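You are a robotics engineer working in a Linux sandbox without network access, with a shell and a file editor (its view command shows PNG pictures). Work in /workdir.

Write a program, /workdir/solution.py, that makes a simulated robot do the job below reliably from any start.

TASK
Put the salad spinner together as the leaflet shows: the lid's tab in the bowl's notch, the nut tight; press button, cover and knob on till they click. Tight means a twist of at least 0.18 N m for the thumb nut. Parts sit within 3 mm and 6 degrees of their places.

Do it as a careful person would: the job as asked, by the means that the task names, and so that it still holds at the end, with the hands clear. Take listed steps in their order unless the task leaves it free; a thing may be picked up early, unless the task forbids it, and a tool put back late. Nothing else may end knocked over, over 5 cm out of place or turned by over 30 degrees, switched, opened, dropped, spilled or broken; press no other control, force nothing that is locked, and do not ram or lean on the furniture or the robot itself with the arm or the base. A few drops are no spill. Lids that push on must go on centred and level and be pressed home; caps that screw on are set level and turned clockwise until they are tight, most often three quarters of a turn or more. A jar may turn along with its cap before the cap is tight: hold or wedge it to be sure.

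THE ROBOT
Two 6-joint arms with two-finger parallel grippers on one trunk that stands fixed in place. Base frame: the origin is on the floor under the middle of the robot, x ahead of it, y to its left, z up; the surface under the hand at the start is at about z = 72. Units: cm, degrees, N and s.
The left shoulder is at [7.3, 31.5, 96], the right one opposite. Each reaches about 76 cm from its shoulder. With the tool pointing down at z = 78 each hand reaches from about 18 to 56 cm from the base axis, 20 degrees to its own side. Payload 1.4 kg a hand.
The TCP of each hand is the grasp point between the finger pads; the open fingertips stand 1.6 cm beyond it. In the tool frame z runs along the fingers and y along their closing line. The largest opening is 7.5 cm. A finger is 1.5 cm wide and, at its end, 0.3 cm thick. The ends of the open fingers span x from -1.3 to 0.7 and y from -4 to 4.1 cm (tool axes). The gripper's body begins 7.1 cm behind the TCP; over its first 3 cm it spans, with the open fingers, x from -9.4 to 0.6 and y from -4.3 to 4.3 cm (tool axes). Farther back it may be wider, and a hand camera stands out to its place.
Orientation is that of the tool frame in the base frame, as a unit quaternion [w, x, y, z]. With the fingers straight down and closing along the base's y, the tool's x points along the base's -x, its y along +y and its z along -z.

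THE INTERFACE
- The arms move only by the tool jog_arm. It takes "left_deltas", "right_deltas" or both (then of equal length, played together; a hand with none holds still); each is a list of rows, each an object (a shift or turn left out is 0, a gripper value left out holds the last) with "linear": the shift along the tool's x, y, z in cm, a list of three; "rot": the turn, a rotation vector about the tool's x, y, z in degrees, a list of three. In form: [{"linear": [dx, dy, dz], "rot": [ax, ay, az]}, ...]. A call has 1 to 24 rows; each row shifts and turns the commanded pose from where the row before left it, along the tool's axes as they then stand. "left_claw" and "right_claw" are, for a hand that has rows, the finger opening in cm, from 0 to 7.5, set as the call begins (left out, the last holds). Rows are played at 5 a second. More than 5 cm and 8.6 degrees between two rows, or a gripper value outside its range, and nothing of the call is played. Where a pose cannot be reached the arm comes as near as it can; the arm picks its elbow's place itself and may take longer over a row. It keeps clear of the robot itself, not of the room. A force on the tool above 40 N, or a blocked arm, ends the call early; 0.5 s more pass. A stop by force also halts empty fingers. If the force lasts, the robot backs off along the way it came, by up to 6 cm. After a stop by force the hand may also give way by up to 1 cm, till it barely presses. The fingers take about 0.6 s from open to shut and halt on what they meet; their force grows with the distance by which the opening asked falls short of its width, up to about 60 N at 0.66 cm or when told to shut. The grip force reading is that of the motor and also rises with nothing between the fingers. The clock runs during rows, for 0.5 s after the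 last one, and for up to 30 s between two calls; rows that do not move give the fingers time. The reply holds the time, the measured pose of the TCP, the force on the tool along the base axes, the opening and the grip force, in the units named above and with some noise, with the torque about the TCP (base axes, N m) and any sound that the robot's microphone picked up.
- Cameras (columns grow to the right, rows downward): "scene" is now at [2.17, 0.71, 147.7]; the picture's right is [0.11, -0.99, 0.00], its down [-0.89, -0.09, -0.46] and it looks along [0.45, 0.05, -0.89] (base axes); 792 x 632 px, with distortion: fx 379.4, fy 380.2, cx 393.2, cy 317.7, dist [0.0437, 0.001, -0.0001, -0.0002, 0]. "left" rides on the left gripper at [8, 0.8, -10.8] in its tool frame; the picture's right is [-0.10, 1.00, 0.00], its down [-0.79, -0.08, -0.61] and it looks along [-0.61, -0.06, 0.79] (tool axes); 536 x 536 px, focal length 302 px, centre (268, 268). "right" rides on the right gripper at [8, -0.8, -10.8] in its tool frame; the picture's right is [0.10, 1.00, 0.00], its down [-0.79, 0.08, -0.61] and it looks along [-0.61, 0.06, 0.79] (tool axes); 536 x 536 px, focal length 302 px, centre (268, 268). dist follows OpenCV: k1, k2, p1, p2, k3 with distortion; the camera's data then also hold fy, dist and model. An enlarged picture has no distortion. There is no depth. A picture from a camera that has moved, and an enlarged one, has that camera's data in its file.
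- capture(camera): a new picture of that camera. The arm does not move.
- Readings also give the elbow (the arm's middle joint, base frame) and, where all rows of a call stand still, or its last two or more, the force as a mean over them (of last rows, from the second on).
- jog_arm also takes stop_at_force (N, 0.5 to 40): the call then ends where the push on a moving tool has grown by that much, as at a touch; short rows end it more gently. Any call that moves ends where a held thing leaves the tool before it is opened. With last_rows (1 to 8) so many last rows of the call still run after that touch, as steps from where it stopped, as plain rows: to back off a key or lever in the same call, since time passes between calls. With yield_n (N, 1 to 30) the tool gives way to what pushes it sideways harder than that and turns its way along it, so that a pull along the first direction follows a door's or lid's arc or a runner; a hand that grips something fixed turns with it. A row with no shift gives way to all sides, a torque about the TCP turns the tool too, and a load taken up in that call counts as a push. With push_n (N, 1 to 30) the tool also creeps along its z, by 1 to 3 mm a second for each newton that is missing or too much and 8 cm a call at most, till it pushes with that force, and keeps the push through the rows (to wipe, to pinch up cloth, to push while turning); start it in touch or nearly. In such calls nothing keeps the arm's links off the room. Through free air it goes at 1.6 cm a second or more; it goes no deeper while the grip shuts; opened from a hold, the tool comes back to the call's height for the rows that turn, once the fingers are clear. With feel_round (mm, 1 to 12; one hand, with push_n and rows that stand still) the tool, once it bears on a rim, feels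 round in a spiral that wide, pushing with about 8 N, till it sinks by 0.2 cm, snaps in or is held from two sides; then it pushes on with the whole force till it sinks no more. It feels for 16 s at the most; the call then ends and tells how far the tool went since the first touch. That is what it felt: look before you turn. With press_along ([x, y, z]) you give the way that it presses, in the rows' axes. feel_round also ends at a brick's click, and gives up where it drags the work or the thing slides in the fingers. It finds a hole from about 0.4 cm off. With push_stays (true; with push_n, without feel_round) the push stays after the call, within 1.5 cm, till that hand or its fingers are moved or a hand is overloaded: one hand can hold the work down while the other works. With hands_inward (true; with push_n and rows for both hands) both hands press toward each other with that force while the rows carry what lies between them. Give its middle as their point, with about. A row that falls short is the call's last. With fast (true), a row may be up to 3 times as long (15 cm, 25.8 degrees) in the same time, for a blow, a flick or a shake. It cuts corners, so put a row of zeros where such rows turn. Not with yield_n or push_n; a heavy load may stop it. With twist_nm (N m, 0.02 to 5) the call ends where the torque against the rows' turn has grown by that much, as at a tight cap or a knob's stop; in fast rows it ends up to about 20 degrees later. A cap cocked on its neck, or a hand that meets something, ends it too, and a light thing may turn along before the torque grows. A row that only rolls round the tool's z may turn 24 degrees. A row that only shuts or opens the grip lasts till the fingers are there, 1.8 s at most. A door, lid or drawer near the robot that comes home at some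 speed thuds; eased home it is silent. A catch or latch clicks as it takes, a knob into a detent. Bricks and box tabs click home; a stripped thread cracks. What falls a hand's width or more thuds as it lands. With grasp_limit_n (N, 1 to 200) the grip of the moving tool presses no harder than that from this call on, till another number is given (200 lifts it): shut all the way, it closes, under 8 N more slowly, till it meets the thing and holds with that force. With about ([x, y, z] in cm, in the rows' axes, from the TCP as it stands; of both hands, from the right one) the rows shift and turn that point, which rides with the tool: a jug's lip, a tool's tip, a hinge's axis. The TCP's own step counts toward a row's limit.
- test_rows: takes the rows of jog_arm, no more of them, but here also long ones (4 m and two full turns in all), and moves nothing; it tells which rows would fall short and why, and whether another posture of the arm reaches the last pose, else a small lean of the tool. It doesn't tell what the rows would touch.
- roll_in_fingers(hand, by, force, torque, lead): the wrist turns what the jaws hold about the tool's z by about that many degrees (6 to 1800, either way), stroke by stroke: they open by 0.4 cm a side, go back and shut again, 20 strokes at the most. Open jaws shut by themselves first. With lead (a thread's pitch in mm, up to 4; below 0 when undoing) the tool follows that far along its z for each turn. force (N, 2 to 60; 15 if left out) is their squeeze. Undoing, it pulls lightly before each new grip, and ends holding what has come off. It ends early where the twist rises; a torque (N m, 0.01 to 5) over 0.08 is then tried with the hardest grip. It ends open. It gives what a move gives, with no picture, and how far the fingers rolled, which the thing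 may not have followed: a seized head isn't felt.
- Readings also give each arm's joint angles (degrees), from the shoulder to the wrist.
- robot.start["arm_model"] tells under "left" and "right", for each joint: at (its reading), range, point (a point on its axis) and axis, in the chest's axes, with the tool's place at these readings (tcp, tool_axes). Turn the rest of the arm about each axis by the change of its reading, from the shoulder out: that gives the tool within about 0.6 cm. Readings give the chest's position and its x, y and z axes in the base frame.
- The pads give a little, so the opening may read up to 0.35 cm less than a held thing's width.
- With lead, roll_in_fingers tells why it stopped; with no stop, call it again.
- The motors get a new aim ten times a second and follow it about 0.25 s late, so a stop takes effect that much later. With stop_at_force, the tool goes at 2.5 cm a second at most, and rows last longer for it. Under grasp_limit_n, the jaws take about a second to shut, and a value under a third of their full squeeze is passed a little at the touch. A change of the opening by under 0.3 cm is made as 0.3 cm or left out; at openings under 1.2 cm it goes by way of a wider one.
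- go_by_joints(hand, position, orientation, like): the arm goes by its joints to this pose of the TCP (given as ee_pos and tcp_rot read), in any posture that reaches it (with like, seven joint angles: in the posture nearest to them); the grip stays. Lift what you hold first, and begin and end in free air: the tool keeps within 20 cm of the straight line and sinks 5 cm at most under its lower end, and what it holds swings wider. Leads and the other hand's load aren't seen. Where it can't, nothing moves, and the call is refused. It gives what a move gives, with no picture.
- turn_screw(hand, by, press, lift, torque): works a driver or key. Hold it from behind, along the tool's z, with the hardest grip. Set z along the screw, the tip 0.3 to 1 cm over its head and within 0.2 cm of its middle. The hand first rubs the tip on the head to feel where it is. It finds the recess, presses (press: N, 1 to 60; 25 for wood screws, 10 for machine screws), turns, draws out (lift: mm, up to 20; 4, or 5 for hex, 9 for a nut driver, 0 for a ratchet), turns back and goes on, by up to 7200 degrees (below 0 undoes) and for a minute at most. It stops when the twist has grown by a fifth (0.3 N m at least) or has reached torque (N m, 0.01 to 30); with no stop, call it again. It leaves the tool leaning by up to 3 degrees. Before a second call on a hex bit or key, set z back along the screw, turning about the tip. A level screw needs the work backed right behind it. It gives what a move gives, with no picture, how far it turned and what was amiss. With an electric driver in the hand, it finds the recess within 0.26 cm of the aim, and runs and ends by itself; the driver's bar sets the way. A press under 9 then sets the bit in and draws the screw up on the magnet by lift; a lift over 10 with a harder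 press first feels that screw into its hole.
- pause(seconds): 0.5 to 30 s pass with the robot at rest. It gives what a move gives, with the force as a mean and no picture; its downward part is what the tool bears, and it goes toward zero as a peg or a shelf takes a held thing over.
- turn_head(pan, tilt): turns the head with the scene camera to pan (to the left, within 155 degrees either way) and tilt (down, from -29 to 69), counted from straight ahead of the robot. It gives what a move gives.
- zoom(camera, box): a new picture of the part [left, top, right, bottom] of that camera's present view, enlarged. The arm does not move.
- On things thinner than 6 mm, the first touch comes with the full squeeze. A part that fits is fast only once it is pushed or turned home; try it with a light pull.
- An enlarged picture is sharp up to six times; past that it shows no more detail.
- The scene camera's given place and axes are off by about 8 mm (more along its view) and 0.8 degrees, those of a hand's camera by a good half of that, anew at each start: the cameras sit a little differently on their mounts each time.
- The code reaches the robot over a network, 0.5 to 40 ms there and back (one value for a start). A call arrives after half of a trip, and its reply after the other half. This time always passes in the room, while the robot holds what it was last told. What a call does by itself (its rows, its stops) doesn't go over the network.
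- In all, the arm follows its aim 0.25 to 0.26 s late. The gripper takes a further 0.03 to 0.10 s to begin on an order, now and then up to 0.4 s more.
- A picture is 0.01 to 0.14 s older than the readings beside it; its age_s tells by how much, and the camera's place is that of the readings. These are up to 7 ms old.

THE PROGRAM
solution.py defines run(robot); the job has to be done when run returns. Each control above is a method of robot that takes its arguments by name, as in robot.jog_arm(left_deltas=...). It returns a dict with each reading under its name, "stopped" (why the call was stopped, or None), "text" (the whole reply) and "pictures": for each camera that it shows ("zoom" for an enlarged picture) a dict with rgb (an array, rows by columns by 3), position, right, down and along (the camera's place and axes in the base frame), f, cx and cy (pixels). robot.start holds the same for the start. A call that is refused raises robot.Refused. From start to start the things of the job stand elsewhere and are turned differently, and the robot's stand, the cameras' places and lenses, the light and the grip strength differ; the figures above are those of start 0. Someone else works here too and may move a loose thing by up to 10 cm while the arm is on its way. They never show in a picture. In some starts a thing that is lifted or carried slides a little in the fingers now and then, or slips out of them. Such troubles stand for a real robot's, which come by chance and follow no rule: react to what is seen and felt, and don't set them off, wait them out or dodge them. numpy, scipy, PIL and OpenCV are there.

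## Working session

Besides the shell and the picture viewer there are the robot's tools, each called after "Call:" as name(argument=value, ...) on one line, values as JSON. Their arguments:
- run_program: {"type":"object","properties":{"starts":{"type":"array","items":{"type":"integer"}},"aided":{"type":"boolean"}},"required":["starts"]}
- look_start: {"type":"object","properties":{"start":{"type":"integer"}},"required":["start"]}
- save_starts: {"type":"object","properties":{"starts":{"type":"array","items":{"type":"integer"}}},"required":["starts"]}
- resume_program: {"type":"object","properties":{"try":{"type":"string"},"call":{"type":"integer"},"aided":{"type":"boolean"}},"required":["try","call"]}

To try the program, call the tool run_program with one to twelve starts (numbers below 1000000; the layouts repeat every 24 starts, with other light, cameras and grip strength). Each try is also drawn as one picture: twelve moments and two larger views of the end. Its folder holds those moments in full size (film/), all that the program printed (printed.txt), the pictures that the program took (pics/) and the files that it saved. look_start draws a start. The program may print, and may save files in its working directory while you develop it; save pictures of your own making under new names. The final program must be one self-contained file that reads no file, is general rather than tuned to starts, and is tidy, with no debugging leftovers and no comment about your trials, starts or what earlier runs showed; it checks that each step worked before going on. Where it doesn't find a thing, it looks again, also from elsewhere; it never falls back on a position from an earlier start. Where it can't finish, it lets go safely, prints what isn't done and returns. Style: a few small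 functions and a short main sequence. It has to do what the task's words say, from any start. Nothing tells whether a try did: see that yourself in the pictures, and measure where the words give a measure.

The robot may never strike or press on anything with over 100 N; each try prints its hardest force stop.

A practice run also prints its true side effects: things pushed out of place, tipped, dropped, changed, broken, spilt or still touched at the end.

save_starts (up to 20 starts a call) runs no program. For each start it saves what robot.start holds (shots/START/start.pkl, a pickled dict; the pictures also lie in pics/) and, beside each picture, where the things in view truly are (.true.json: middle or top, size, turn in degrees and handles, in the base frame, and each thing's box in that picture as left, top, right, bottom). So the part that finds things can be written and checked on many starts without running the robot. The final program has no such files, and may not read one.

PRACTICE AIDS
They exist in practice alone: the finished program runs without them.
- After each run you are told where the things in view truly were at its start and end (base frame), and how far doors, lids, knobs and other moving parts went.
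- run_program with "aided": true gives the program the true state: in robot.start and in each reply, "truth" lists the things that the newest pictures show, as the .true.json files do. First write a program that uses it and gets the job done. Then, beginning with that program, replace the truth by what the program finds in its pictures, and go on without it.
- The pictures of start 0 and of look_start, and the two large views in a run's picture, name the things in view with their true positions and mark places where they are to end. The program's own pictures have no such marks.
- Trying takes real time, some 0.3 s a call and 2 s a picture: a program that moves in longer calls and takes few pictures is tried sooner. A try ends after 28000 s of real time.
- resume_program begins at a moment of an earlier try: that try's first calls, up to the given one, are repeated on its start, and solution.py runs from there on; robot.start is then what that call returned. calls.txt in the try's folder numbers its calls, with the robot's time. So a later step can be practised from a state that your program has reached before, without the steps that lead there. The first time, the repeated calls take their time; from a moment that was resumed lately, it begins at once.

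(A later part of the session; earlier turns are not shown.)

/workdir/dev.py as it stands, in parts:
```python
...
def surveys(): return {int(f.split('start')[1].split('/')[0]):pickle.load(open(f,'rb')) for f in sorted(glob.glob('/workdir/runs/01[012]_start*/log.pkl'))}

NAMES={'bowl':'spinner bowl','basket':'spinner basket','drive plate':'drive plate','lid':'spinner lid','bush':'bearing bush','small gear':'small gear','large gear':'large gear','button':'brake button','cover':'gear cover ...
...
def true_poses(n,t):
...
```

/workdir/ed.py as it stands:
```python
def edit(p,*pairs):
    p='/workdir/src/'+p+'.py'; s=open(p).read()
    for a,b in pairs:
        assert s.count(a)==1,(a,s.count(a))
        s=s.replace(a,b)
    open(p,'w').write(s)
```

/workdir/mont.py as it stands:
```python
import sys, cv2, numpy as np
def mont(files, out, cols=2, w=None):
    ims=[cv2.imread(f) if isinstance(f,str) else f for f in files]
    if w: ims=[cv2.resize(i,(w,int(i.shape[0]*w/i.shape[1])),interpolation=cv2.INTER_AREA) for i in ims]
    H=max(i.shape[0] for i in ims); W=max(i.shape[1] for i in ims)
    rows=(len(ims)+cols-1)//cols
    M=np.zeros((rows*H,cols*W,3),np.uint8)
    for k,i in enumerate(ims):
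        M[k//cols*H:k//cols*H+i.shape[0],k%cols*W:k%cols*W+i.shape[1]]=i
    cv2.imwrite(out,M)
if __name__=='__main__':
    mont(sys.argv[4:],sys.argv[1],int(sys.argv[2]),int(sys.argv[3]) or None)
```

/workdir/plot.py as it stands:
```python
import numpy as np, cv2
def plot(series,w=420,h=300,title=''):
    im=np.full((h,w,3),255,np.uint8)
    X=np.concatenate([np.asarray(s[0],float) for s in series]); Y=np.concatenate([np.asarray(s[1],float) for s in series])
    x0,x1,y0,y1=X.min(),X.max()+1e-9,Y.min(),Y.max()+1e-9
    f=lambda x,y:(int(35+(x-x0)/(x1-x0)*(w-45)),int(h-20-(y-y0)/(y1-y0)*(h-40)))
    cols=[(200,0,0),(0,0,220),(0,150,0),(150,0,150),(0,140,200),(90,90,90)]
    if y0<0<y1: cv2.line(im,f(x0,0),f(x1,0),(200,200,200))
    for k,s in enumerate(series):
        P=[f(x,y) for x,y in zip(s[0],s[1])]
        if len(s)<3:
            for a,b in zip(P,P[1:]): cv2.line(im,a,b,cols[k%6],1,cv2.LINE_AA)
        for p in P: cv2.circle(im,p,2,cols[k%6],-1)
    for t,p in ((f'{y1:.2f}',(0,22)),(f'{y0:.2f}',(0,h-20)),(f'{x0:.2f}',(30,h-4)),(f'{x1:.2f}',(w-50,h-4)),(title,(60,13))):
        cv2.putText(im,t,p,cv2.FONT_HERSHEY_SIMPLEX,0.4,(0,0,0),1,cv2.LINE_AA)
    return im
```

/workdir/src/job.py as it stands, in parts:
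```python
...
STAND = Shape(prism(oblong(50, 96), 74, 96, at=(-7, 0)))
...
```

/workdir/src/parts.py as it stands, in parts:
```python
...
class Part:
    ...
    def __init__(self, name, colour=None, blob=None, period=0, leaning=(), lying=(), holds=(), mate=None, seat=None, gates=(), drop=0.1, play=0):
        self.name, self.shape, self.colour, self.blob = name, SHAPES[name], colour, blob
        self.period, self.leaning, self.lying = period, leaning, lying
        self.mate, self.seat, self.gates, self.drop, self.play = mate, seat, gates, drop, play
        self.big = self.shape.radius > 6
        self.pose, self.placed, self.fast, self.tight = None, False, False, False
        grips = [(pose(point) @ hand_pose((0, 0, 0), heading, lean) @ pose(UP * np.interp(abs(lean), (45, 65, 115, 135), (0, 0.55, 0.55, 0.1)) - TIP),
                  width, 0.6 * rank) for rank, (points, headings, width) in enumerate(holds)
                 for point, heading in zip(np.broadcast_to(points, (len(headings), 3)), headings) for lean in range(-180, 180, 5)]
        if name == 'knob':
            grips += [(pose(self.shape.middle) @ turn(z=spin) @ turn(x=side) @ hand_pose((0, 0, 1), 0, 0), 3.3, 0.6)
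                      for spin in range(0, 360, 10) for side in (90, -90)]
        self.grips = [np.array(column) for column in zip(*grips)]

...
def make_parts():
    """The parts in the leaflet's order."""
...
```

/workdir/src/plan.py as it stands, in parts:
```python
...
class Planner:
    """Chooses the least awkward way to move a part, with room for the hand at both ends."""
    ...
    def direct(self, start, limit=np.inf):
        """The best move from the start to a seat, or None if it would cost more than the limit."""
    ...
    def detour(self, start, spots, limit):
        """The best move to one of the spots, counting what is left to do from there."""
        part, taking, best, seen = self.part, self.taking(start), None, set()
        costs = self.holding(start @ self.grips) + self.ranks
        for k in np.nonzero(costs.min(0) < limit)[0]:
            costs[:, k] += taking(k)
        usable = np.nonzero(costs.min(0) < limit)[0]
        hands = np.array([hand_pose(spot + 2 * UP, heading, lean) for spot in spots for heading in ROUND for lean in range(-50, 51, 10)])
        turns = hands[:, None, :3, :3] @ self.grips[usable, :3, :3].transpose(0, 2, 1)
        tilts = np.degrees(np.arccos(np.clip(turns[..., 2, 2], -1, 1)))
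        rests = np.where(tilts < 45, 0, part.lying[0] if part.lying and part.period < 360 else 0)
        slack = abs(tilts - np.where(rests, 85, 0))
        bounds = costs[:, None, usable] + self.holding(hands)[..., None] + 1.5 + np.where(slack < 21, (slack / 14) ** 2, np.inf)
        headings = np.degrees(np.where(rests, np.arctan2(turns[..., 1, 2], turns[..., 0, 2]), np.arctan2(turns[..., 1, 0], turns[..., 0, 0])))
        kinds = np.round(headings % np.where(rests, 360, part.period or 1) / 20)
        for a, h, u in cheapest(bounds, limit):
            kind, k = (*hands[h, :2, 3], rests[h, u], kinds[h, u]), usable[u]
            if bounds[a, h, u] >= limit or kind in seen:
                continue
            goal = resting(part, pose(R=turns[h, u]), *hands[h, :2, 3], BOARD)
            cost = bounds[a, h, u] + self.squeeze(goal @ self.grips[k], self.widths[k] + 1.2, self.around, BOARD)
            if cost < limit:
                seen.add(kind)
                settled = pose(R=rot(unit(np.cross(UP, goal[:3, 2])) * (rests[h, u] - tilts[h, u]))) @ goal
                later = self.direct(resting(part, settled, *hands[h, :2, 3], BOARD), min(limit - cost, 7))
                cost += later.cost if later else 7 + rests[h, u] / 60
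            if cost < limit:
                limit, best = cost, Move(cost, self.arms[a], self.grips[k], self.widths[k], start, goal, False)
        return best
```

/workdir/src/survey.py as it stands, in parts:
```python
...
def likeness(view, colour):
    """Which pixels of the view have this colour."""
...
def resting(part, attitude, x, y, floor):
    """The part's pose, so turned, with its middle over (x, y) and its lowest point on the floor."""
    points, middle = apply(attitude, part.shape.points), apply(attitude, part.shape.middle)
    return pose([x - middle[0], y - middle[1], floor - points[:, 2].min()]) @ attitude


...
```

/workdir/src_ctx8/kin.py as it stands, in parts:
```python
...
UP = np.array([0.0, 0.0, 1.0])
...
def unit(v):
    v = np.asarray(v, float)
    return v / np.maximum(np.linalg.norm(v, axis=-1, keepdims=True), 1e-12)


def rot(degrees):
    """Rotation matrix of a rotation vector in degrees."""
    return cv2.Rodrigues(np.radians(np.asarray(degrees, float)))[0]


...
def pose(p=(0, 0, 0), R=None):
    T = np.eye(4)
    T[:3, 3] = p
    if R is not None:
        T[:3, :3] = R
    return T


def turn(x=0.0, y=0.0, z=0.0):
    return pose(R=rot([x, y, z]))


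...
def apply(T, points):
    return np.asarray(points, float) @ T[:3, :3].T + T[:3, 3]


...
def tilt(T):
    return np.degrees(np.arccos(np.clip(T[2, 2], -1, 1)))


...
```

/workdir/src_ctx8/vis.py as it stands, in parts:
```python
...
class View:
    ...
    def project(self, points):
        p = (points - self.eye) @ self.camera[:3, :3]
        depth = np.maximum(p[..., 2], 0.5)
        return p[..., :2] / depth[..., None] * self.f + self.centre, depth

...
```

```bash
cd /workdir && cat src/vis.py; cat an23.py; cat sm.sh; cat lg.sh
```

```text
# ---------------------------------------------------------------- shapes and edge fitting

class Shape:
    """Solids given as lofts (rings x points x 3, bottom up, anticlockwise), with their edges.

    A loft that ends on its first ring is a hoop; any other is capped."""

    def __init__(self, *lofts):
        self.lofts = lofts
        ends, normals, triangles = [], [], []
        for loft in lofts:
            hoop = np.allclose(loft[0], loft[-1])
            caps = loft[[-2, 1]] if hoop else loft[[0, -1]] * 0 + loft[[0, -1]].mean(1, keepdims=True)
            a = np.concatenate([caps[:1], loft, caps[1:]])
            b = np.roll(a, -1, axis=1)
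            n = unit(np.cross(b[1:] - a[:-1], a[1:] - b[:-1]))
            ends += [np.stack([a[1:-1], b[1:-1]], 2), np.stack([a[1:-2], a[2:-1]], 2)]
            normals += [np.stack([n[:-1], n[1:]], 2), np.stack([np.roll(n, 1, axis=1), n], 2)[1:-1]]
            triangles += [np.stack([a[1:-1], b[1:-1], b[2:]], 2), np.stack([a[:-2], b[1:-1], a[1:-1]], 2)]
        self.ends = np.concatenate([e.reshape(-1, 2, 3) for e in ends])
        self.normals = np.concatenate([n.reshape(-1, 2, 3) for n in normals])
        self.triangles = np.concatenate([t.reshape(-1, 3, 3) for t in triangles])
        self.sharp = (self.normals[:, 0] * self.normals[:, 1]).sum(1) < 0.82
        self.points = np.concatenate([loft.reshape(-1, 3) for loft in lofts])
        self.middle = (self.points.min(0) + self.points.max(0)) / 2
        self.radius = np.linalg.norm(self.points - self.middle, axis=1).max()


def loft(*rings, at=(0, 0)):
    """Rings are pairs of a flat outline and its height."""
    return np.array([np.c_[np.add(outline, at), np.full(len(outline), z)] for outline, z in rings])


def circle(radius, n=40):
    a = np.arange(n) * 2 * np.pi / n
    return np.reshape(radius, (-1, 1)) * np.c_[np.cos(a), np.sin(a)]


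def lathe(*profile, at=(0, 0), n=40):
    return loft(*[(circle(r, n), z) for r, z in profile], at=at)


def hoop(inner, outer, bottom, top, at=(0, 0), n=72):
    return lathe((inner, bottom), (outer, bottom), (outer, top), (inner, top), (inner, bottom), at=at, n=n)


def prism(outline, bottom, top, at=(0, 0)):
    return loft((outline, bottom), (outline, top), at=at)


def oblong(length, width, corner=0.0):
    signs = np.array([[1, 1], [-1, 1], [-1, -1], [1, -1]])
    centres = signs * [length / 2 - corner, width / 2 - corner]
    if not corner:
        return centres
    arcs = circle(corner, 24)
    return np.concatenate([c + np.roll(arcs, -6 * k, axis=0)[:7] for k, c in enumerate(centres)])


def cog(teeth, flank, phase=0.0):
    """Outline of a gear; the flank lists (radius, half width) from root to tip."""
    half = [(r, np.arcsin(w / r)) for r, w in flank]
    tooth = np.array([(r, -a) for r, a in half] + half[::-1])
    a = (np.arange(teeth)[:, None] * 2 * np.pi / teeth + tooth[:, 1] + np.radians(phase)).ravel()
    return np.tile(tooth[:, 0], teeth)[:, None] * np.c_[np.cos(a), np.sin(a)]


class View:
    """A picture without distortion, and the pose of its camera."""

    def __init__(self, picture, camera=None):
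        self.rgb = np.ascontiguousarray(picture['rgb'])
        self.f, self.centre = picture['f'], np.array([picture['cx'], picture['cy']]) - 0.5
        self.size = np.array(self.rgb.shape[1::-1])
        self.camera = camera_pose(picture) if camera is None else camera
        self.eye = self.camera[:3, 3]
        self.smooth = cv2.GaussianBlur(self.rgb.astype(np.float32), (0, 0), 0.8)

    def moved(self, T):
        self.camera = T @ self.camera
        self.eye = self.camera[:3, 3]
        return self

    def project(self, points):
        p = (points - self.eye) @ self.camera[:3, :3]
        depth = np.maximum(p[..., 2], 0.5)
        return p[..., :2] / depth[..., None] * self.f + self.centre, depth

    def ray(self, pixel):
        return unit(self.camera[:3, :3] @ np.r_[(pixel - self.centre) / self.f, 1])

    def at_height(self, pixel, z):
        ray = self.ray(pixel)
        return self.eye + ray * (z - self.eye[2]) / min(ray[2], -0.02)

    def sample(self, pixels):
        xy = pixels.astype(np.float32)
        return cv2.remap(self.smooth, xy[..., 0], xy[..., 1], cv2.INTER_LINEAR, borderMode=cv2.BORDER_REPLICATE)


def camera_pose(picture):
    axes = np.array([picture['right'], picture['down'], picture['along']], float).T
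    return pose(picture['position'], Rotation.from_matrix(axes).as_matrix())


def cross2(a, b):
    return a[..., 0] * b[..., 1] - a[..., 1] * b[..., 0]


def hidden(view, points, triangles):
    """Which points lie behind any of the triangles."""
    uv, depth = view.project(points)
    corners, depths = view.project(triangles)
    area = cross2(corners[:, 1] - corners[:, 0], corners[:, 2] - corners[:, 0])
    corners, depths, area = corners[area < -1e-6], depths[area < -1e-6], area[area < -1e-6]
    low, high = corners.min(1), corners.max(1)
    u, v = uv[:, :1], uv[:, 1:]
    i, j = np.nonzero((u >= low[:, 0]) & (u <= high[:, 0]) & (v >= low[:, 1]) & (v <= high[:, 1]))
    d = corners[j] - uv[i, None]
    share = cross2(d[:, [1, 2, 0]], d[:, [2, 0, 1]]) / area[j, None]
    covered = (share >= 0).all(1) & ((share / depths[j]).sum(1) * (depth[i] - 0.02) > 1)
    return np.bincount(i[covered], minlength=len(points)) > 0


def outline(view, shape, T, blockers=(), count=700):
    """Points of the shape's creases and contours that the view shows, and their directions."""
    eye = apply(inv(T), view.eye)
    facing = (shape.normals * (eye - shape.ends[:, :1])).sum(2) > 0
    edges = np.nonzero((facing[:, 0] != facing[:, 1]) | (shape.sharp & facing.any(1)))[0]
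    uv = view.project(apply(T, shape.ends[edges]))[0]
    near = ((uv.max(1) > 0) & (uv.min(1) < view.size)).all(1)
    length = np.minimum(np.linalg.norm(uv[:, 1] - uv[:, 0], axis=1), 400) * near + 1e-9
    total = np.cumsum(length)
    steps = np.arange(0.5, count) * total[-1] / count
    k = np.searchsorted(total, steps)
    edges, share = edges[k], (total[k] - steps) / length[k]
    along = shape.ends[edges, 1] - shape.ends[edges, 0]
    points = shape.ends[edges, 0] + along * share[:, None]
    lifted = apply(T, points + 0.012 * unit(shape.normals[edges].sum(1)))
    uv = view.project(lifted)[0]
    seen = ((uv > 3) & (uv < view.size - 4)).all(1)
    for body, place in [*blockers, (shape, T)]:
        seen[seen] = ~hidden(view, lifted[seen], apply(place, body.triangles))
    return points[seen], unit(along[seen])


def edge_offsets(view, points, along, reach):
    """For each point: the edge's normal in the picture, the way to the likeliest edge, its clarity."""
    uv = view.project(points)[0]
    tangent = unit(view.project(points + 0.01 * along)[0] - uv)
    normal = tangent[:, ::-1] * [1, -1]
    step = max(0.7, reach / 10)
    way = np.arange(-int(2.5 * reach / step) - 3, int(2.5 * reach / step) + 4) * step
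    line = uv[:, None] + way[:, None] * normal[:, None]
    sides = [view.sample(line + k * (1.5 + step) * tangent[:, None]) for k in (-1, 0, 1)]
    colour = sum(sides) / 3
    rise = np.linalg.norm(colour[:, 2:] - colour[:, :-2], axis=2) / (2 * step) ** 0.6
    slant = np.linalg.norm(sides[2] - sides[0], axis=2)[:, 2:-2] / (2 * step) ** 0.6
    before, peak, after = rise[:, :-2], rise[:, 1:-1], rise[:, 2:]
    contrast = np.maximum(peak - 0.4 * slant, 0) / (1.2 + 0.012 * colour[:, 2:-2].mean(2))
    clarity = contrast ** 2 / (contrast ** 2 + 1) * ((peak > before) & (peak >= after))
    way = way[2:-2] + 0.5 * step * (after - before) / np.maximum(2 * peak - before - after, 1e-6)
    best = np.argmax(clarity * np.exp(-0.5 * (way / reach) ** 2), axis=1)
    rows = np.arange(len(uv))
    return normal, np.where(clarity[rows, best] > 0, way[rows, best], 0), clarity[rows, best]


def pixel_slopes(view, points, normal, pivot):
    """How far the points move along their normals for a shift, and a turn about the pivot."""
    p = (points - view.eye) @ view.camera[:3, :3]
    g = np.c_[normal, -(normal * p[:, :2]).sum(1) / p[:, 2]] * (view.f / p[:, 2:]) @ view.camera[:3, :3].T
    return np.c_[g, np.cross(points - pivot, g) * np.radians(1)]


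def nudged(T, step, pivot):
    return pose(pivot + step[:3], rot(step[3:])) @ pose(-pivot) @ T


def fit(view, shape, T, blockers=(), reach=(12, 6, 3, 1.5), doubt=(1.0, 10.0), count=700):
    """Draw the pose onto the picture's edges. Gives the share of edges that match, and the pose.

    The doubt (cm and degrees, or one for each base axis) tells how far the first pose may be off."""
    stiffness = np.repeat(1 / np.square(doubt), 6 // len(doubt))
    gone, score = np.zeros(6), 0.0
    for span in reach:
        local, along = outline(view, shape, T, blockers, count)
        if len(local) < 12:
            return 0.0, T
        for _ in range(3):
            points, pivot = apply(T, local), apply(T, shape.middle)
            normal, way, clarity = edge_offsets(view, points, along @ T[:3, :3].T, span)
            slopes, step = pixel_slopes(view, points, normal, pivot), np.zeros(6)
            for scale in (span, 0.6 * span, 0.35 * span):
                weight = clarity / (1 + ((way - slopes @ step) / scale) ** 2) ** 2 / (2 * span) ** 2
                step = np.linalg.solve(slopes.T @ (slopes * weight[:, None]) + np.diag(stiffness),
                                       slopes.T @ (weight * way) - stiffness * gone)
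            T, gone = nudged(T, step, pivot), gone + step
        score = np.mean(clarity * np.exp(-0.5 * ((way - slopes @ step) / (0.6 * span)) ** 2))
    return float(score), T


def edge_maps(view, shrink, liking=None):
    """Clarity of edges in a shrunken picture, one spread map for each of eight directions."""
    small = cv2.resize(view.smooth, None, fx=1 / shrink, fy=1 / shrink, interpolation=cv2.INTER_AREA)
    gx, gy = cv2.Sobel(small, -1, 1, 0) / 4, cv2.Sobel(small, -1, 0, 1) / 4
    xx, yy, xy = (gx * gx).sum(2), (gy * gy).sum(2), (gx * gy).sum(2)
    clarity = (xx + yy) / (xx + yy + (3 + 0.08 * small.mean(2)) ** 2)
    if liking is not None:
        clarity *= cv2.dilate(cv2.resize(liking.astype(np.float32), small.shape[1::-1]), np.ones((3, 3)))
    angle = np.arctan2(2 * xy, xx - yy)
    maps = [clarity * np.maximum(np.cos(angle - k * np.pi / 4), 0) ** 2 for k in range(8)]
    return np.array([cv2.GaussianBlur(cv2.dilate(m.astype(np.float32), np.ones((3, 3))), (0, 0), 1.0) for m in maps])


def search(view, shape, guesses, slack, liking=None, blockers=(), keep=5, doubt=(1.5, 15.0)):
    """Slide each guess up to slack (cm) across the picture, and fit the best. Gives (score, pose), best first."""
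    depth = view.project(apply(guesses[0], shape.middle))[1]
    shrink = max(1.5, shape.radius * view.f / depth / 30)
    span = int(slack * view.f / depth / shrink) + 1
    maps = np.pad(edge_maps(view, shrink, liking), ((0, 0), (span, span + 2), (span, span + 2)))
    windows = np.lib.stride_tricks.sliding_window_view(maps, (2 * span + 1, 2 * span + 1), axis=(1, 2))
    found = []
    for T in guesses:
        local, along = outline(view, shape, T, blockers, 160)
        if len(local) < 10:
            continue
        points = apply(T, local)
        uv = view.project(points)[0]
        way = view.project(points + 0.01 * along @ T[:3, :3].T)[0] - uv
        direction = np.round(np.arctan2(way[:, 0], -way[:, 1]) * 8 / np.pi).astype(int) % 8
        u, v = (uv / shrink).astype(int).T
        scores = windows[direction, v, u].mean(0)
        down, right = np.array(np.unravel_index(scores.argmax(), scores.shape)) - span
        found.append((scores.max(), pose(view.camera[:3, :2] @ [right, down] * shrink * depth / view.f) @ T))
    found.sort(key=first, reverse=True)
    reach = np.geomspace(2.5 * shrink, 1.8, 4)
    fits = [fit(view, shape, T, blockers, reach, doubt, 350) for _, T in found[:keep]]
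    return sorted(fits, key=first, reverse=True)
from dev import *
import sys
from multiprocessing import Pool
S=surveys(); K={**pickle.load(open('v/keep0.pkl','rb')),**pickle.load(open('v/keep12.pkl','rb'))}
class A(Arm):
    def __init__(s,side): s.side=side; s.offsets=np.zeros(9); s.shim=np.eye(4)
arms=[A('left'),A('right')]; P=make_parts(); STAND=(Shape(prism(oblong(46,96),80,90,at=(-7.5,0))),np.eye(4),None)
def lean(G): return np.degrees(np.arccos(-G[2,2]))*np.sign(G[2,0]*-1)
def desc(m): return '%s%d/%d'%(m.arm.side[0],lean(m.start@m.grip),lean(m.goal@m.grip))
def layout(k):
    t0=time.time()
    for n,p in P.items():
        t=S[k]['truth'][NAMES[n]]; T=K[k,n][0].copy(); mid=apply(T,p.shape.middle if n!='crank' else (2.6,0,1.3))
        if n=='bowl': p.pose=pose([55,round((T[1,3]-3)/5)*5+3,72])@turn(z=-90)
        elif not t['tilt']: p.pose=true_poses(n,t)[0]
        else: p.pose=pose(t['centre']-mid)@T
    line=''
    for n,p in list(P.items())[1:]:
        obs=[(q.shape,q.pose,0.5 if q.name in('bowl','basket') else None) for q in P.values() if q is not p]+[STAND]
        seat=P[p.mate].pose@pose(p.seat); goals=[seat@turn(z=a) for a in range(0,360,30 if n=='drive plate' else p.period or 15)]
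        pl=Planner(arms,p,goals,obs,np.array([2,0,147.])); start=p.pose; txt=''
        for it in range(4):
            m=pl.direct(start); c0=m.cost if m else np.inf
            if c0>3 and not p.big: m=pl.detour(start,[np.array([35,y,72.8]) for y in (25,0,-25)],min(c0,20)) or m
            if not m: txt+='--'; break
            if m.home: txt+='%s:%.1f'%(desc(m),m.cost); break
            txt+=desc(m)+'(%.0f)>'%c0; t=tilt(m.goal); rest=0 if t<45 else p.lying[0]
            start=resting(p,pose(R=rot(unit(np.cross(UP,m.goal[:3,2]))*(rest-t)))@m.goal,*apply(m.goal,p.shape.middle)[:2],72.8)
        if n=="basket" or not m or m.cost>2 or '>' in txt: line+=' %s=%s'%(n.replace(' ','')[:6],txt)
        p.pose=seat
    return '%2d y%3d %3.0fs'%(k,P['bowl'].pose[1,3],time.time()-t0)+line
if __name__=='__main__':
    with Pool(4) as pool:
        for l in pool.map(layout,sorted(S)): print(l)
#!/bin/bash
# sm.sh RUN : one line per start
for d in /workdir/runs/$1_start*; do
echo "$(basename $d): $(awk '/PECK/{n[$4]++} /== checkpoint/&&$5!="held"&&$5!="down"{printf "%s:%d(%d) ",substr($5,1,5),$1-p,n[$5]; p=$1} /MISHAP|STOPPED|Traceback|REFUSED/{printf "!%d ",$1}' $d/log.txt)"
done
#!/bin/bash
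# lg.sh RUN [from] [to] : condensed log
awk -v a=${2:-0} -v b=${3:-99999} '$1>=a && $1<=b' /workdir/runs/$1*/log.txt | grep -v "  step\|  lid \|  held \|    peck\|  watch " | cut -c1-${W:-170}
```

```bash
cd /workdir && cp -r src src_ctx9 && cat ed.py && python - <<'E'
from ed import edit
edit('survey',
('''def mark_turn(view, T, sweep):
    """Turn the bowl's pose, by the sweep at most, so that its mark lies on the green triangle under the notch."""
    x, z = np.mgrid[-1.4:1.41:0.1, 7.7:8.6:0.2].reshape(2, -1)
    poses = [T @ turn(z=a) for a in np.arange(-sweep, sweep, 0.2)]
    uv = view.project(np.array([apply(P, np.c_[x, x ** 2 / 19 - 9.6, z]) for P in poses]))[0].astype(np.float32)
    green = cv2.remap(likeness(view, 'green').astype(np.float32), uv[..., 0], uv[..., 1], cv2.INTER_LINEAR)
    response = (green * np.cos(x * np.pi / 1.4)).mean(1)
    return poses[response.argmax()] if response.max() > 0.1 else T
''','''def mark_turn(view, T):
    """Turn the bowl's pose so that its mark lies on the green triangle under the notch, if that shows."""
    x, z = np.mgrid[-1.4:1.41:0.1, 6.5:8.6:0.25].reshape(2, -1)
    inside = np.clip(((z - 7.1) * 0.9 / 1.75 - abs(x)) / 0.3 + 0.5, 0, 1)
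    poses = [T @ turn(z=a) for a in np.arange(-180, 180, 0.2)]
    uv = view.project(np.array([apply(P, np.c_[x, x ** 2 / 19 - 9.6, z]) for P in poses]))[0].astype(np.float32)
    green = cv2.remap(likeness(view, 'green').astype(np.float32), uv[..., 0], uv[..., 1], cv2.INTER_LINEAR)
    response = green @ (inside / inside.sum() - 1.5 * (1 - inside) / (1 - inside).sum())
    return poses[response.argmax()] if response.max() > 0.35 else T
'''),
("T = mark_turn(view, T, 180)","T = mark_turn(view, T)"))
edit('job',("mark_turn(view, self.bowl.pose, sweep)","mark_turn(view, self.bowl.pose)"))
E
cat an41.py; grep -n "small gear" runs/051_start36/log.txt | head -60 | cut -c1-220
```

```text
def edit(p,*pairs):
    p='/workdir/src/'+p+'.py'; s=open(p).read()
    for a,b in pairs:
        assert s.count(a)==1,(a,s.count(a))
        s=s.replace(a,b)
    open(p,'w').write(s)
from dev import *
def responses(view,T):
    x, z = np.mgrid[-1.4:1.41:0.1, 6.5:8.6:0.25].reshape(2, -1)
    A=np.arange(-180,180,0.5); poses=[T@turn(z=a) for a in A]
    uv = view.project(np.array([apply(P, np.c_[x, x ** 2 / 19 - 9.6, z]) for P in poses]))[0].astype(np.float32)
    green = cv2.remap(likeness(view, 'green').astype(np.float32), uv[..., 0], uv[..., 1], cv2.INTER_LINEAR)
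    tri=np.clip(((z-7.1)*0.9/1.75-abs(x))/0.3+0.5,0,1); w=np.where(tri>0,tri/tri.sum(),0)-1.5*(1-tri)/(1-tri).sum()
    return A,green@w
for d in sorted(glob.glob('runs/05[01]_start*')):
    run=d[5:]; recs,get=load_run(run); B=state(run,'survey')['parts']['bowl']['pose']; line=run[4:]
    B=pose(B[:3,3])@turn(z=-90); n=0
    for c,r in recs.items():
        if r['name'].startswith(('find bowl','track basket','track drive')) and n<3:
            n+=1; v,r=get(c); T=r['items'][0][1]; Q=B.copy(); Q[:2,3]=T[:2,3]
            A,R=responses(v,Q); near=abs(A)<10; k=np.argmax(np.where(near,R,-9)); j=np.argmax(np.where(near,-9,R))
            line+=' | %s %.1f (%.1f) %.2f false %.0f %.2f'%(r['name'][5:9],A[k],wrap(yaw_of(mark_turn(v,Q,10))+90),R[k],A[j],R[j])
    print(line)
13:  29   10   find small gear [42.9 54.3 73.2] 0.81 (42.86 53.46 73.79 t112.4 y110.7)
323: 343  334   refind small gear 0.82 (42.89 53.51 73.72 t112.4 y110.6)
324: 344  334   plan small gear left to (33.65 25.50 74.09 t85.0 y15.0) cost 3.98 q [ 44.7   65.05 -26.82 -29.85 -14.06  49.99] [ -9.06  22.34  46.87 -81.86   0.93   9.16] grip [-0.87  0.23  0.54]
325: 348  342   sight small gear 0.84 (42.59 53.45 73.42 t112.2 y113.3) [-0.19  0.09 -0.52  0.    1.64  0.25]
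326: 352  347   sight small gear 0.86 (42.64 53.47 73.42 t112.1 y113.5) [0.06 0.02 0.   0.08 0.09 0.08]
329: 355  350   sight small gear 0.86 (42.61 53.52 73.41 t112.2 y113.6) [-0.03  0.04 -0.01 -0.1   0.01  0.02]
334: 361  356 == checkpoint held small gear real 444 cpu 67
347: 380  380   refind small gear 0.78 (34.65 25.45 73.84 t114.3 y14.5)
348: 381  380   plan small gear left to (30.65 22.50 74.09 t85.0 y15.0) cost 3.37 q [ -6.72  57.53  -2.53 -28.57  -3.44   5.67] [-15.    26.08  41.95 -70.8   -0.59  15.24] grip [-0.84  0.22  0.7 ]
349: 385  391   sight small gear 0.84 (34.26 25.58 73.69 t115.4 y15.4) [-0.34  0.16 -0.26  0.61  1.05 -0.03]
350: 389  395   sight small gear 0.85 (34.36 25.54 73.70 t115.3 y15.4) [ 0.1  -0.04  0.01  0.05 -0.12 -0.06]
353: 392  397   sight small gear 0.83 (34.37 25.46 73.69 t115.4 y15.5) [ 0.   -0.08 -0.01 -0.07  0.1   0.17]
358: 398  404 == checkpoint held small gear real 494 cpu 73
371: 416  424   refind small gear 0.74 (31.58 22.41 73.77 t114.3 y14.7)
372: 417  424   plan small gear left to (33.65 27.00 74.09 t85.0 y15.0) cost 3.22 q [-12.7   44.03  18.4  -46.28  -4.5   11.9 ] [ -5.97  22.05  47.36 -82.14   0.39   6.13] grip [-0.87  0.23  0.54]
373: 421  434   sight small gear 0.77 (31.17 22.51 73.60 t115.4 y15.6) [-0.34  0.16 -0.35  0.53  1.05  0.05]
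374: 425  438   sight small gear 0.81 (31.25 22.53 73.66 t115.3 y15.8) [ 0.07  0.02  0.06  0.13 -0.1   0.08]
378: 429  441   sight small gear 0.83 (31.26 22.43 73.64 t115.3 y15.7) [ 0.01 -0.1  -0.02  0.01  0.03 -0.13]
383: 435  447 == checkpoint held small gear real 526 cpu 79
396: 453  468   refind small gear 0.78 (34.72 26.90 73.84 t114.3 y14.3)
397: 454  468   plan small gear left to (32.15 22.50 74.09 t85.0 y15.0) cost 3.35 q [ -4.72  57.43  -2.32 -28.63  -2.33   3.71] [-14.27  28.17  38.16 -69.1   -0.59  14.51] grip [-0.84  0.22  0.7 ]
398: 458  478   sight small gear 0.84 (34.37 27.05 73.69 t115.3 y15.1) [-0.31  0.2  -0.26  0.53  1.    0.04]
399: 462  482   sight small gear 0.84 (34.42 27.09 73.67 t115.3 y15.4) [ 0.05  0.04 -0.02  0.12  0.03  0.11]
402: 465  484   sight small gear 0.85 (34.48 27.02 73.67 t115.3 y15.5) [ 0.06 -0.07 -0.    0.14 -0.07 -0.09]
410: 474  493 == checkpoint held small gear real 565 cpu 85
422: 491  513   refind small gear 0.77 (32.88 22.54 73.77 t114.3 y15.0)
423: 492  513   plan small gear left to (35.15 27.00 74.09 t85.0 y15.0) cost 3.31 q [-11.95  45.84  14.61 -44.25  -4.37  11.5 ] [ -5.68  24.23  43.59 -80.55   0.34   5.84] grip [-0.87  0.23  0.54]
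424: 496  523   sight small gear 0.80 (32.46 22.58 73.59 t115.3 y15.9) [-0.34  0.09 -0.36  0.57  0.97  0.  ]
425: 500  527   sight small gear 0.82 (32.51 22.52 73.60 t115.3 y15.9) [ 0.05 -0.06  0.01  0.07 -0.05 -0.12]
428: 503  529   sight small gear 0.86 (32.58 22.48 73.62 t115.2 y15.5) [ 0.07 -0.04  0.02 -0.3  -0.07  0.08]
434: 510  536 == checkpoint held small gear real 599 cpu 91
447: 528  557   refind small gear 0.79 (36.06 26.94 73.81 t114.2 y15.0)
448: 529  557   plan small gear left to (32.15 22.50 74.09 t85.0 y15.0) cost 3.35 q [ -4.41  59.58  -7.1  -26.12  -2.3    3.97] [-14.27  28.17  38.16 -69.1   -0.59  14.51] grip [-0.84  0.22  0.7 ]
449: 533  568   sight small gear 0.84 (35.70 27.13 73.69 t115.4 y15.7) [-0.3   0.23 -0.26  0.53  1.18 -0.14]
450: 537  572   sight small gear 0.85 (35.75 27.15 73.69 t115.3 y16.0) [ 0.05  0.02  0.    0.07 -0.02  0.16]
453: 540  574   sight small gear 0.85 (35.80 27.06 73.69 t115.3 y15.8) [ 0.06 -0.09  0.   -0.02 -0.06 -0.1 ]
458: 546  581 == checkpoint held small gear real 640 cpu 97
471: 564  602   refind small gear 0.75 (33.23 22.49 73.82 t114.4 y14.8)
472: 565  602   plan small gear left to (33.68 28.72 74.09 t85.0 y0.0) cost 3.33 q [-11.9   46.45  13.36 -43.56  -4.36  11.33] [ -3.43  21.89  47.63 -82.08  -2.64 -11.15] grip [-0.87  0.23  0.54]
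473: 569  612   sight small gear 0.80 (32.84 22.55 73.57 t115.3 y15.7) [-0.34  0.1  -0.38  0.58  0.92  0.01]
474: 573  617   sight small gear 0.83 (32.86 22.49 73.59 t115.3 y15.9) [ 0.02 -0.06  0.02  0.15 -0.01 -0.1 ]
477: 576  619   sight small gear 0.84 (32.91 22.45 73.59 t115.3 y15.6) [ 0.05 -0.04  0.   -0.32  0.02  0.18]
482: 582  625 == checkpoint held small gear real 679 cpu 104
495: 600  646   refind small gear 0.74 (34.45 28.54 73.79 t114.1 y-0.6)
496: 601  646   plan small gear left to (32.15 24.00 74.09 t85.0 y15.0) cost 3.33 q [ -7.15  56.22   0.15 -30.26   3.47  -6.99] [-11.45  27.7   39.02 -69.49  -0.59  11.69] grip [-0.84  0.22  0.7 ]
497: 605  656   sight small gear 0.81 (34.08 28.68 73.70 t115.4 y-0.1) [-0.3   0.2  -0.24  0.69  1.09 -0.1 ]
498: 609  660   sight small gear 0.81 (34.16 28.74 73.71 t115.3 y0.2) [ 0.08  0.05  0.    0.08 -0.06  0.11]
501: 612  662   sight small gear 0.83 (34.17 28.59 73.72 t115.4 y0.2) [ 0.   -0.14  0.01 -0.02  0.05  0.06]
507: 619  670 == checkpoint held small gear real 716 cpu 110
519: 635  690   STOPPED no way was found to mount the small gear
```

```bash
cd /workdir && python - <<'E'
from ed import edit
edit('plan',("slack = abs(tilts - np.where(rests, 85, 0))","slack = abs(tilts - np.where(rests, np.maximum(rests, 85), 0))"))
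edit('parts',("(90, 70, 112)","(113, 90, 70)"))
E
time python an23.py
```

```text
 0 y  8   4s basket=r40/40:0.2 cover=l45/45:5.8 knob=l42/-40(9)>r39/40:0.0
 1 y  3   6s basket=r35/35:0.1 cover=l50/50:5.5 crank=r0/0(7)>l45/45:0.9 knob=l47/-40(inf)>r40/40:0.0
 2 y  3   9s basket=r35/35:0.1 bush=l2/-29(6)>l29/29:0.3 cover=l10/10(inf)>r50/50:4.9 crank=r0/0(3)>r29/29:0.6 knob=l-2/0(8)>l-36/50:0.4
 3 y -2   7s basket=r29/29:0.1 smallg=l5/-19(12)>l35/35:0.1 cover=r-35/-35:6.5 crank=r0/0(6)>r25/25:0.8 knob=l43/-40(inf)>r40/40:0.1
 4 y -7   5s basket=r25/25:0.0 cover=r-19/-19:5.7 knob=l18/19(inf)>l-30/54:1.2
 5 y  3   8s basket=r35/35:0.1 bush=l5/-29(6)>l29/29:0.3 cover=l50/50:5.6 crank=r19/0(8)>l45/45:0.9 knob=l21/-20(4)>l-36/50:1.4
 6 y -2   3s basket=r29/29:0.1 cover=r-30/-35:5.7 crank=r25/25:2.8 knob=l45/-40(inf)>r39/40:0.1
 7 y-12   5s basket=r19/19:0.0 cover=r-17/-14:5.0 nut=r21/-10(5)>r25/25:0.0 knob=l38/40(inf)>r-41/45:1.0
 8 y-12   6s basket=r19/19:0.0 lid=l40/40:2.9 largeg=l0/0(4)>r19/19:0.0 cover=l40/40(inf)>r-24/-25:4.8 knob=l38/40(inf)>r-41/45:1.0
 9 y  8   4s basket=r40/40:0.2 cover=l45/45:5.1 crank=r0/0(inf)>l40/40:1.2 knob=l19/19(inf)>l-36/50:0.5
10 y -2  10s basket=r30/29:0.0 bush=l-3/-29(inf)>l35/35:0.3 button=l-30/50(inf)>l-33/40:0.1 cover=l9/0(11)>r50/50:4.1 crank=r0/0(4)>r25/25:0.5 knob=l45/-40(inf)>r39/40:0.1
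11 y -2   5s basket=r30/29:0.1 cover=r-5/0(7)>r50/50:4.0 crank=r0/0(6)>r25/25:0.8 knob=l-37/50:2.8
12 y  8  42s basket=r40/40:0.2 smallg=l-17/-19(inf)>l-17/-19(inf)>l-17/-19(inf)>l-17/-19(inf)> cover=l-35/-35:5.9 crank=r0/0(15)>l35/35:0.7 knob=l20/-19(inf)>l-36/50:1.4
13 y -2   3s basket=r29/29:0.0 cover=l33/29(7)>r50/50:4.6 crank=r0/0(4)>r25/25:0.8 nut=r31/0(6)>r29/29:0.0 knob=l17/19(inf)>l-36/50:0.4
14 y-12   3s basket=r19/19:0.0 cover=r-17/-25:4.0 knob=l38/40(inf)>r-41/45:1.0
15 y-12   9s basket=r19/19:0.0 bush=l11/-29(4)>r40/40:0.6 largeg=l0/0(4)>r20/19:0.0 button=l-34/50(inf)>l-33/40:0.1 cover=r-26/-25:4.9 crank=r0/0(5)>r19/19:1.0 knob=l42/40(inf)>r-41/45:1.0
16 y  3   4s basket=r35/35:0.1 cover=l13/10(7)>l50/50:4.2 knob=l-13/-9(4)>l-36/50:0.4
17 y -2   4s basket=r25/25:0.1 cover=r3/0(7)>r50/50:4.0 nut=r24/-10(6)>r30/29:0.0 knob=l43/-40(inf)>r40/40:0.1
18 y -2   7s basket=r29/29:0.0 smallg=l18/-19(12)>l35/35:0.1 cover=r45/45:5.9 crank=r10/0(5)>r25/25:0.6 knob=l46/-40(inf)>r39/40:0.1
19 y -7   6s basket=r25/25:0.0 lid=l50/50:2.2 bush=l34/10(inf)>l40/40:0.3 cover=r-19/-19(6)>r45/45:3.8 crank=r0/0(6)>r19/19:0.8 nut=r18/-10(5)>r25/25:0.0 knob=l20/19(inf)>l-30/54:1.2
20 y -7   3s basket=r25/25:0.0 drivep=r55/55:3.4 cover=r-40/-40:7.8 nut=r17/-10(5)>r25/25:0.0 knob=l-32/54:3.4
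21 y  8   5s basket=r40/40:0.2 cover=r-13/-10(7)>l44/45:4.4 crank=r0/0(9)>r35/35:1.1 knob=l25/-19(5)>l-36/50:1.4
22 y  3   4s basket=r35/35:0.1 cover=r50/50:5.2 nut=r16/-10(7)>r35/35:0.0 knob=l40/40(18)>r-36/50:0.4
23 y  3   7s basket=r35/35:0.1 bush=l1/-29(6)>l29/29:0.3 cover=r35/29(inf)>l49/50:4.8 crank=r0/0(7)>r29/29:1.1 knob=l21/40(7)>r-36/50:0.4
real	1m0.674s
user	1m35.052s
sys	0m2.937s
```

```bash
cd /workdir && cat > an42.py <<'E'
from dev import *
import sys
from multiprocessing import Pool
S=surveys(); K={**pickle.load(open('v/keep0.pkl','rb')),**pickle.load(open('v/keep12.pkl','rb'))}
class A(Arm):
    def __init__(s,side): s.side=side; s.offsets=np.zeros(9); s.shim=np.eye(4)
arms=[A('left'),A('right')]; P=make_parts(); ST=(STAND,np.eye(4),None)
def lean(G): return np.degrees(np.arccos(-G[2,2]))*np.sign(G[2,0]*-1)
def desc(m): return '%s%d/%d t%.0f'%(m.arm.side[0],lean(m.start@m.grip),lean(m.goal@m.grip),tilt(m.goal))
def case(args):
    name,tl,a,xy=args; k=12
    t0=time.time()
    for n,p in P.items():
        t=S[k]['truth'][NAMES[n]]; T=K[k,n][0].copy(); mid=apply(T,p.shape.middle if n!='crank' else (2.6,0,1.3))
        if n=='bowl': p.pose=pose([55,round((T[1,3]-3)/5)*5+3,72])@turn(z=-90)
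        elif not t['tilt']: p.pose=true_poses(n,t)[0]
        else: p.pose=pose(t['centre']-mid)@T
    for n,p in list(P.items())[1:]:
        if n==name: break
        p.pose=P[p.mate].pose@pose(p.seat)
    obs=[(q.shape,q.pose,0.5 if q.name in('bowl','basket') else None) for q in P.values() if q is not p]+[ST]
    seat=P[p.mate].pose@pose(p.seat); goals=[seat@turn(z=a) for a in range(0,360,30 if n=='drive plate' else p.period or 15)]
    pl=Planner(arms,p,goals,obs,np.array([2,0,147.])); start=resting(p,turn(z=a)@turn(y=tl),*xy,72.4) if a is not None else p.pose; txt=''
    for it in range(4):
        m=pl.direct(start); c0=m.cost if m else np.inf
        if c0>3 and not p.big: m=pl.detour(start,[np.array([35,y,72.8]) for y in (25,0,-25)],min(c0,20)) or m
        if not m: txt+='--'; break
        if m.home: txt+='%s:%.1f'%(desc(m),m.cost); break
        txt+=desc(m)+'(%.0f %.1f)>'%(c0,m.cost); t=tilt(m.goal); rest=0 if t<45 else p.lying[0]
        start=resting(p,pose(R=rot(unit(np.cross(UP,m.goal[:3,2]))*(rest-t)))@m.goal,*apply(m.goal,p.shape.middle)[:2],72.8)
    return '%s t%s a%s %3.0fs '%(name,tl,a,time.time()-t0)+txt
if __name__=='__main__':
    name=sys.argv[1]; xy=(float(sys.argv[3]),float(sys.argv[4]))
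    with Pool(4) as pool:
        for l in pool.map(case,[(name,float(tl),a,xy) for tl in sys.argv[2].split(',') for a in ([None]+list(range(0,360,45)) if float(tl)<179 else [0])]): print(l)
E
python - <<'E'
from ed import edit
edit('plan',
("np.where(slack < 21, (slack / 14) ** 2, np.inf)","np.where(slack < sway, 2.25 * (slack / sway) ** 2, np.inf)"),
("        slack = abs(tilts - np.where(rests, np.maximum(rests, 85), 0))\n",
"        slack = abs(tilts - np.where(rests, np.maximum(rests, 85), 0))\n        sway = np.where(rests, 21, part.sway)\n"))
edit('parts',("        self.big = self.shape.radius > 6\n","        self.big = self.shape.radius > 6\n        self.sway = 36 if name in ('bush', 'small gear', 'nut') else 21\n"))
E
nproc; time python an42.py 'small gear' 113,180 42.6 53.5
```

```text
2Traceback (most recent call last):
  File "/workdir/an42.py", line 7, in <module>
    arms=[A('left'),A('right')]; P=make_parts(); ST=(STAND,np.eye(4),None)
                                                     ^^^^^
NameError: name 'STAND' is not defined

real	0m3.168s
user	0m2.568s
sys	0m0.514s
```

```bash
cd /workdir && sed -i 's/ST=(STAND,/ST=(Shape(prism(oblong(50, 96), 74, 96, at=(-7, 0))),/; s/Pool(4)/Pool(2)/' an42.py && time python an42.py 'small gear' 113,180 42.6 53.5
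```

```text
small gear t113.0 aNone  26s l-17/-19 t115(inf 11.1)>l-17/-19 t115(inf 10.4)>l-17/-19 t115(inf 10.4)>l-17/-19 t115(inf 10.4)>
small gear t113.0 a0  26s l2/0 t115(inf 10.6)>l-17/-19 t115(inf 10.4)>l-17/-19 t115(inf 10.4)>l-17/-19 t115(inf 10.4)>
small gear t113.0 a45  26s l2/0 t115(inf 10.4)>l-17/-19 t115(inf 10.4)>l-17/-19 t115(inf 10.4)>l-17/-19 t115(inf 10.4)>
small gear t113.0 a90  28s l-8/-9 t115(inf 11.0)>l-17/-19 t115(inf 10.4)>l-17/-19 t115(inf 10.4)>l-17/-19 t115(inf 10.4)>
small gear t113.0 a135  11s l-38/39 t35(inf 6.5)>l39/40 t0:0.4
small gear t113.0 a180   7s l38/-39 t35(inf 6.3)>l25/25 t0:0.1
small gear t113.0 a225   5s l38/-39 t35(inf 5.9)>l25/25 t0:0.1
small gear t113.0 a270   7s l38/-39 t35(inf 7.3)>l25/25 t0:0.1
small gear t113.0 a315  34s l-18/-19 t115(inf 11.5)>l-17/-19 t115(inf 10.4)>l-17/-19 t115(inf 10.4)>l-17/-19 t115(inf 10.4)>
small gear t180.0 a0  25s l35/-29 t115(inf 10.4)>l37/-40 t35(inf 6.3)>l25/25 t0:0.1
real	2m7.114s
user	3m15.366s
sys	0m0.583s
```

```bash
cd /workdir && python - <<'E'
from ed import edit
edit('plan',
("                cost += later.cost if later else 7 + rests[h, u] / 60\n",
"                # With no way home from there, upright is best, and next to it lying with the top toward the robot.\n                cost += later.cost if later else 7 + rests[h, u] / 60 * (2 + goal[0, 2])\n"))
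E
time python an42.py 'small gear' 113,180 42.6 53.5
```

```text
small gear t113.0 aNone  16s l-25/-19 t115(inf 13.1)>l37/-40 t35(inf 6.3)>l25/25 t0:0.1
small gear t113.0 a0  11s l2/0 t115(inf 12.8)>r48/-40 t25(inf 5.2)>l40/40 t0:0.3
small gear t113.0 a45  15s l2/0 t115(inf 12.6)>r48/-40 t25(inf 5.2)>l40/40 t0:0.3
small gear t113.0 a90  13s l-8/-9 t115(inf 13.1)>r47/-40 t25(inf 5.2)>l40/40 t0:0.3
small gear t113.0 a135   9s l-38/39 t35(inf 6.5)>l39/40 t0:0.4
small gear t113.0 a180   6s l38/-39 t35(inf 6.3)>l25/25 t0:0.1
small gear t113.0 a225   5s l38/-39 t35(inf 5.9)>l25/25 t0:0.1
small gear t113.0 a270   7s l38/-39 t35(inf 7.3)>l25/25 t0:0.1
small gear t113.0 a315  19s l-17/-10 t115(inf 12.4)>l40/-39 t35(inf 6.7)>l25/25 t0:0.1
small gear t180.0 a0  29s l35/-29 t115(inf 10.6)>l37/-40 t35(inf 6.3)>l25/25 t0:0.1
real	1m31.056s
user	2m11.165s
sys	0m0.776s
```

```bash
cd /workdir && sed -i 's/\[None\]+list(range(0,360,45))/list(range(0,360,90))/' an42.py && (time (python an42.py 'bush' 90,180 42.6 33.5; python an42.py 'nut' 90,180 42.6 -33.5; python an42.py 'large gear' 120,180 42.6 33.5;python an42.py 'cover' 90,180 42.6 -23.5; python an42.py 'crank' 90,163,180 42.6 -23.5;  python an42.py 'knob' 180 42.6 23.5)) 2>&1
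```

```text
bush t90.0 a0   3s l-10/-10 t90(inf 3.2)>l-37/54 t0:1.7
bush t90.0 a90   1s l-35/54 t0:3.3
bush t90.0 a180   2s l45/-29 t15(inf 2.4)>l29/29 t0:0.4
bush t90.0 a270   3s l-17/-10 t90(inf 4.9)>l-37/54 t0:1.7
bush t180.0 a0   3s l45/-40 t95(inf 5.5)>l-40/50 t0:2.7
nut t90.0 a0   0s r-20/-20 t90(3 2.3)>r-39/50 t0:0.6
nut t90.0 a90   0s r-35/54 t0:2.5
nut t90.0 a180   1s r45/-29 t15(32 2.1)>l40/40 t0:0.1
nut t90.0 a270   0s r-35/54 t0:2.1
nut t180.0 a0   1s r-34/50 t95(inf 3.7)>l-39/50 t0:0.8
large gear t120.0 a0   0s --
large gear t120.0 a90   1s --
large gear t120.0 a180   0s --
large gear t120.0 a270   1s --
large gear t180.0 a0   1s --
cover t90.0 a0   1s r-20/50 t20(inf 9.4)>l45/45 t0:5.0
cover t90.0 a90   0s l55/-35 t0:6.2
cover t90.0 a180   1s r45/-40 t5(inf 7.1)>l45/45 t0:4.3
cover t90.0 a270   1s r-45/40 t5(inf 9.1)>l45/45 t0:4.4
cover t180.0 a0   0s --
crank t90.0 a0   0s r-20/50 t20(inf 9.7)>r35/35 t0:1.6
crank t90.0 a90   1s l52/-40 t5(8 4.9)>l39/40 t0:1.0
crank t90.0 a180   0s r45/-40 t5(inf 3.8)>l45/45 t0:0.9
crank t90.0 a270   1s r46/-40 t5(inf 6.9)>l45/45 t0:0.8
crank t163.0 a0   0s --
crank t163.0 a90   0s --
crank t163.0 a180   0s --
crank t163.0 a270   0s --
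crank t180.0 a0   0s --
knob t180.0 a0   2s l-34/50 t95(inf 4.1)>r-41/45 t0:0.7

real	0m32.803s
user	0m42.018s
sys	0m3.418s
```

```bash
cd /workdir && grep -n "checkpoint\|MISHAP\|plan " runs/051_start30/log.txt | cut -c1-200 | tail -32
```

```text
390: 388  383   plan large gear left home cost 1.48 q [ -12.98   25.59   69.   -130.16   36.18   47.91] [-36.46  54.96 -31.03 -62.01   5.78   4.56] grip [-0.67  0.39  2.63]
401: 406  408 == checkpoint held large gear real 522 cpu 77
441: 434  432 == checkpoint down large gear real 553 cpu 81
446: 442  445 == checkpoint large gear real 565 cpu 82
449: 444  445   plan button left home cost 0.02 q [  7.69  33.23  32.53 -94.05   4.33   5.02] [-27.44  50.8  -26.69 -52.52  -0.52  -3.29] grip [-0.53 -0.14  3.2 ]
460: 462  467 == checkpoint held button real 585 cpu 86
487: 480  483 == checkpoint down button real 605 cpu 89
496: 492  500 == checkpoint button real 619 cpu 91
499: 495  500   plan cover right home cost 5.33 q [  3.34  54.59   0.41 -34.33  20.34 -29.39] [  14.     58.53  -30.24  -39.09   34.37 -102.65] grip [0.99 0.   2.56]
509: 512  522 == checkpoint held cover real 644 cpu 95
1005: 811  708   MISHAP cover it would not go on
1016: 828  730   plan cover right home cost 6.06 q [  3.37  54.26   1.41 -34.77  20.48 -29.52] [  13.97   59.45  -32.03  -37.78   34.46 -101.87] grip [0.99 0.   2.56]
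1026: 845  751 == checkpoint held cover real 952 cpu 133
1028: 846  755   MISHAP cover the right arm stopped in row 9 (right hand): the held thing left the tool; the commanded pose is now the measured one
1034: 857  763   plan cover right to (30.00 -23.00 72.80 t0.0 y45.0) cost 8.49 q [ 40.18  35.5   23.75 -81.51  -0.77  -1.03] [ 15.2   12.76  60.81 -93.39  10.32  30.94] grip [-0.3   0.    2.92]
1044: 875  790 == checkpoint held cover real 979 cpu 141
1058: 894  812   plan cover right home cost 6.72 q [ 26.97  52.51   7.58 -33.67  -8.68  18.21] [  15.21   59.65  -35.2   -34.1    29.45 -102.54] grip [0.89 0.   2.65]
1068: 912  835 == checkpoint held cover real 1008 cpu 145
1205: 995  893 == checkpoint down cover real 1076 cpu 155
1215:1005  901   MISHAP cover it did not click
1226:1023  926   plan cover right home cost 7.27 q [ 26.88  52.14   8.45 -34.12  -8.73  18.29] [  15.37   59.14  -34.22  -34.8    29.4  -103.  ] grip [0.89 0.   2.65]
1237:1042  948 == checkpoint held cover real 1114 cpu 158
1309:1090  985 == checkpoint down cover real 1151 cpu 163
1324:1108 1006 == checkpoint cover real 1167 cpu 165
1327:1110 1006   plan crank right home cost 2.47 q [-17.84  38.16  18.85 -66.71  23.42  75.71] [ 24.07  47.67 -30.66 -40.05 -14.04 -30.97] grip [ 5.39 -0.41  2.59]
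1340:1131 1032 == checkpoint held crank real 1181 cpu 168
1389:1162 1058 == checkpoint down crank real 1207 cpu 174
1394:1170 1071 == checkpoint crank real 1214 cpu 176
1398:1172 1071   plan nut right home cost 0.02 q [ -24.99   25.8    51.58 -110.31   -0.92    0.38] [ 26.9   44.08 -24.43 -51.87   2.78   6.58] grip [-0.47  0.27  1.8 ]
1409:1190 1094 == checkpoint held nut real 1230 cpu 181
1431:1208 1113 == checkpoint down nut real 1248 cpu 184
1436:1216 1126 == checkpoint nut real 1254 cpu 186
```

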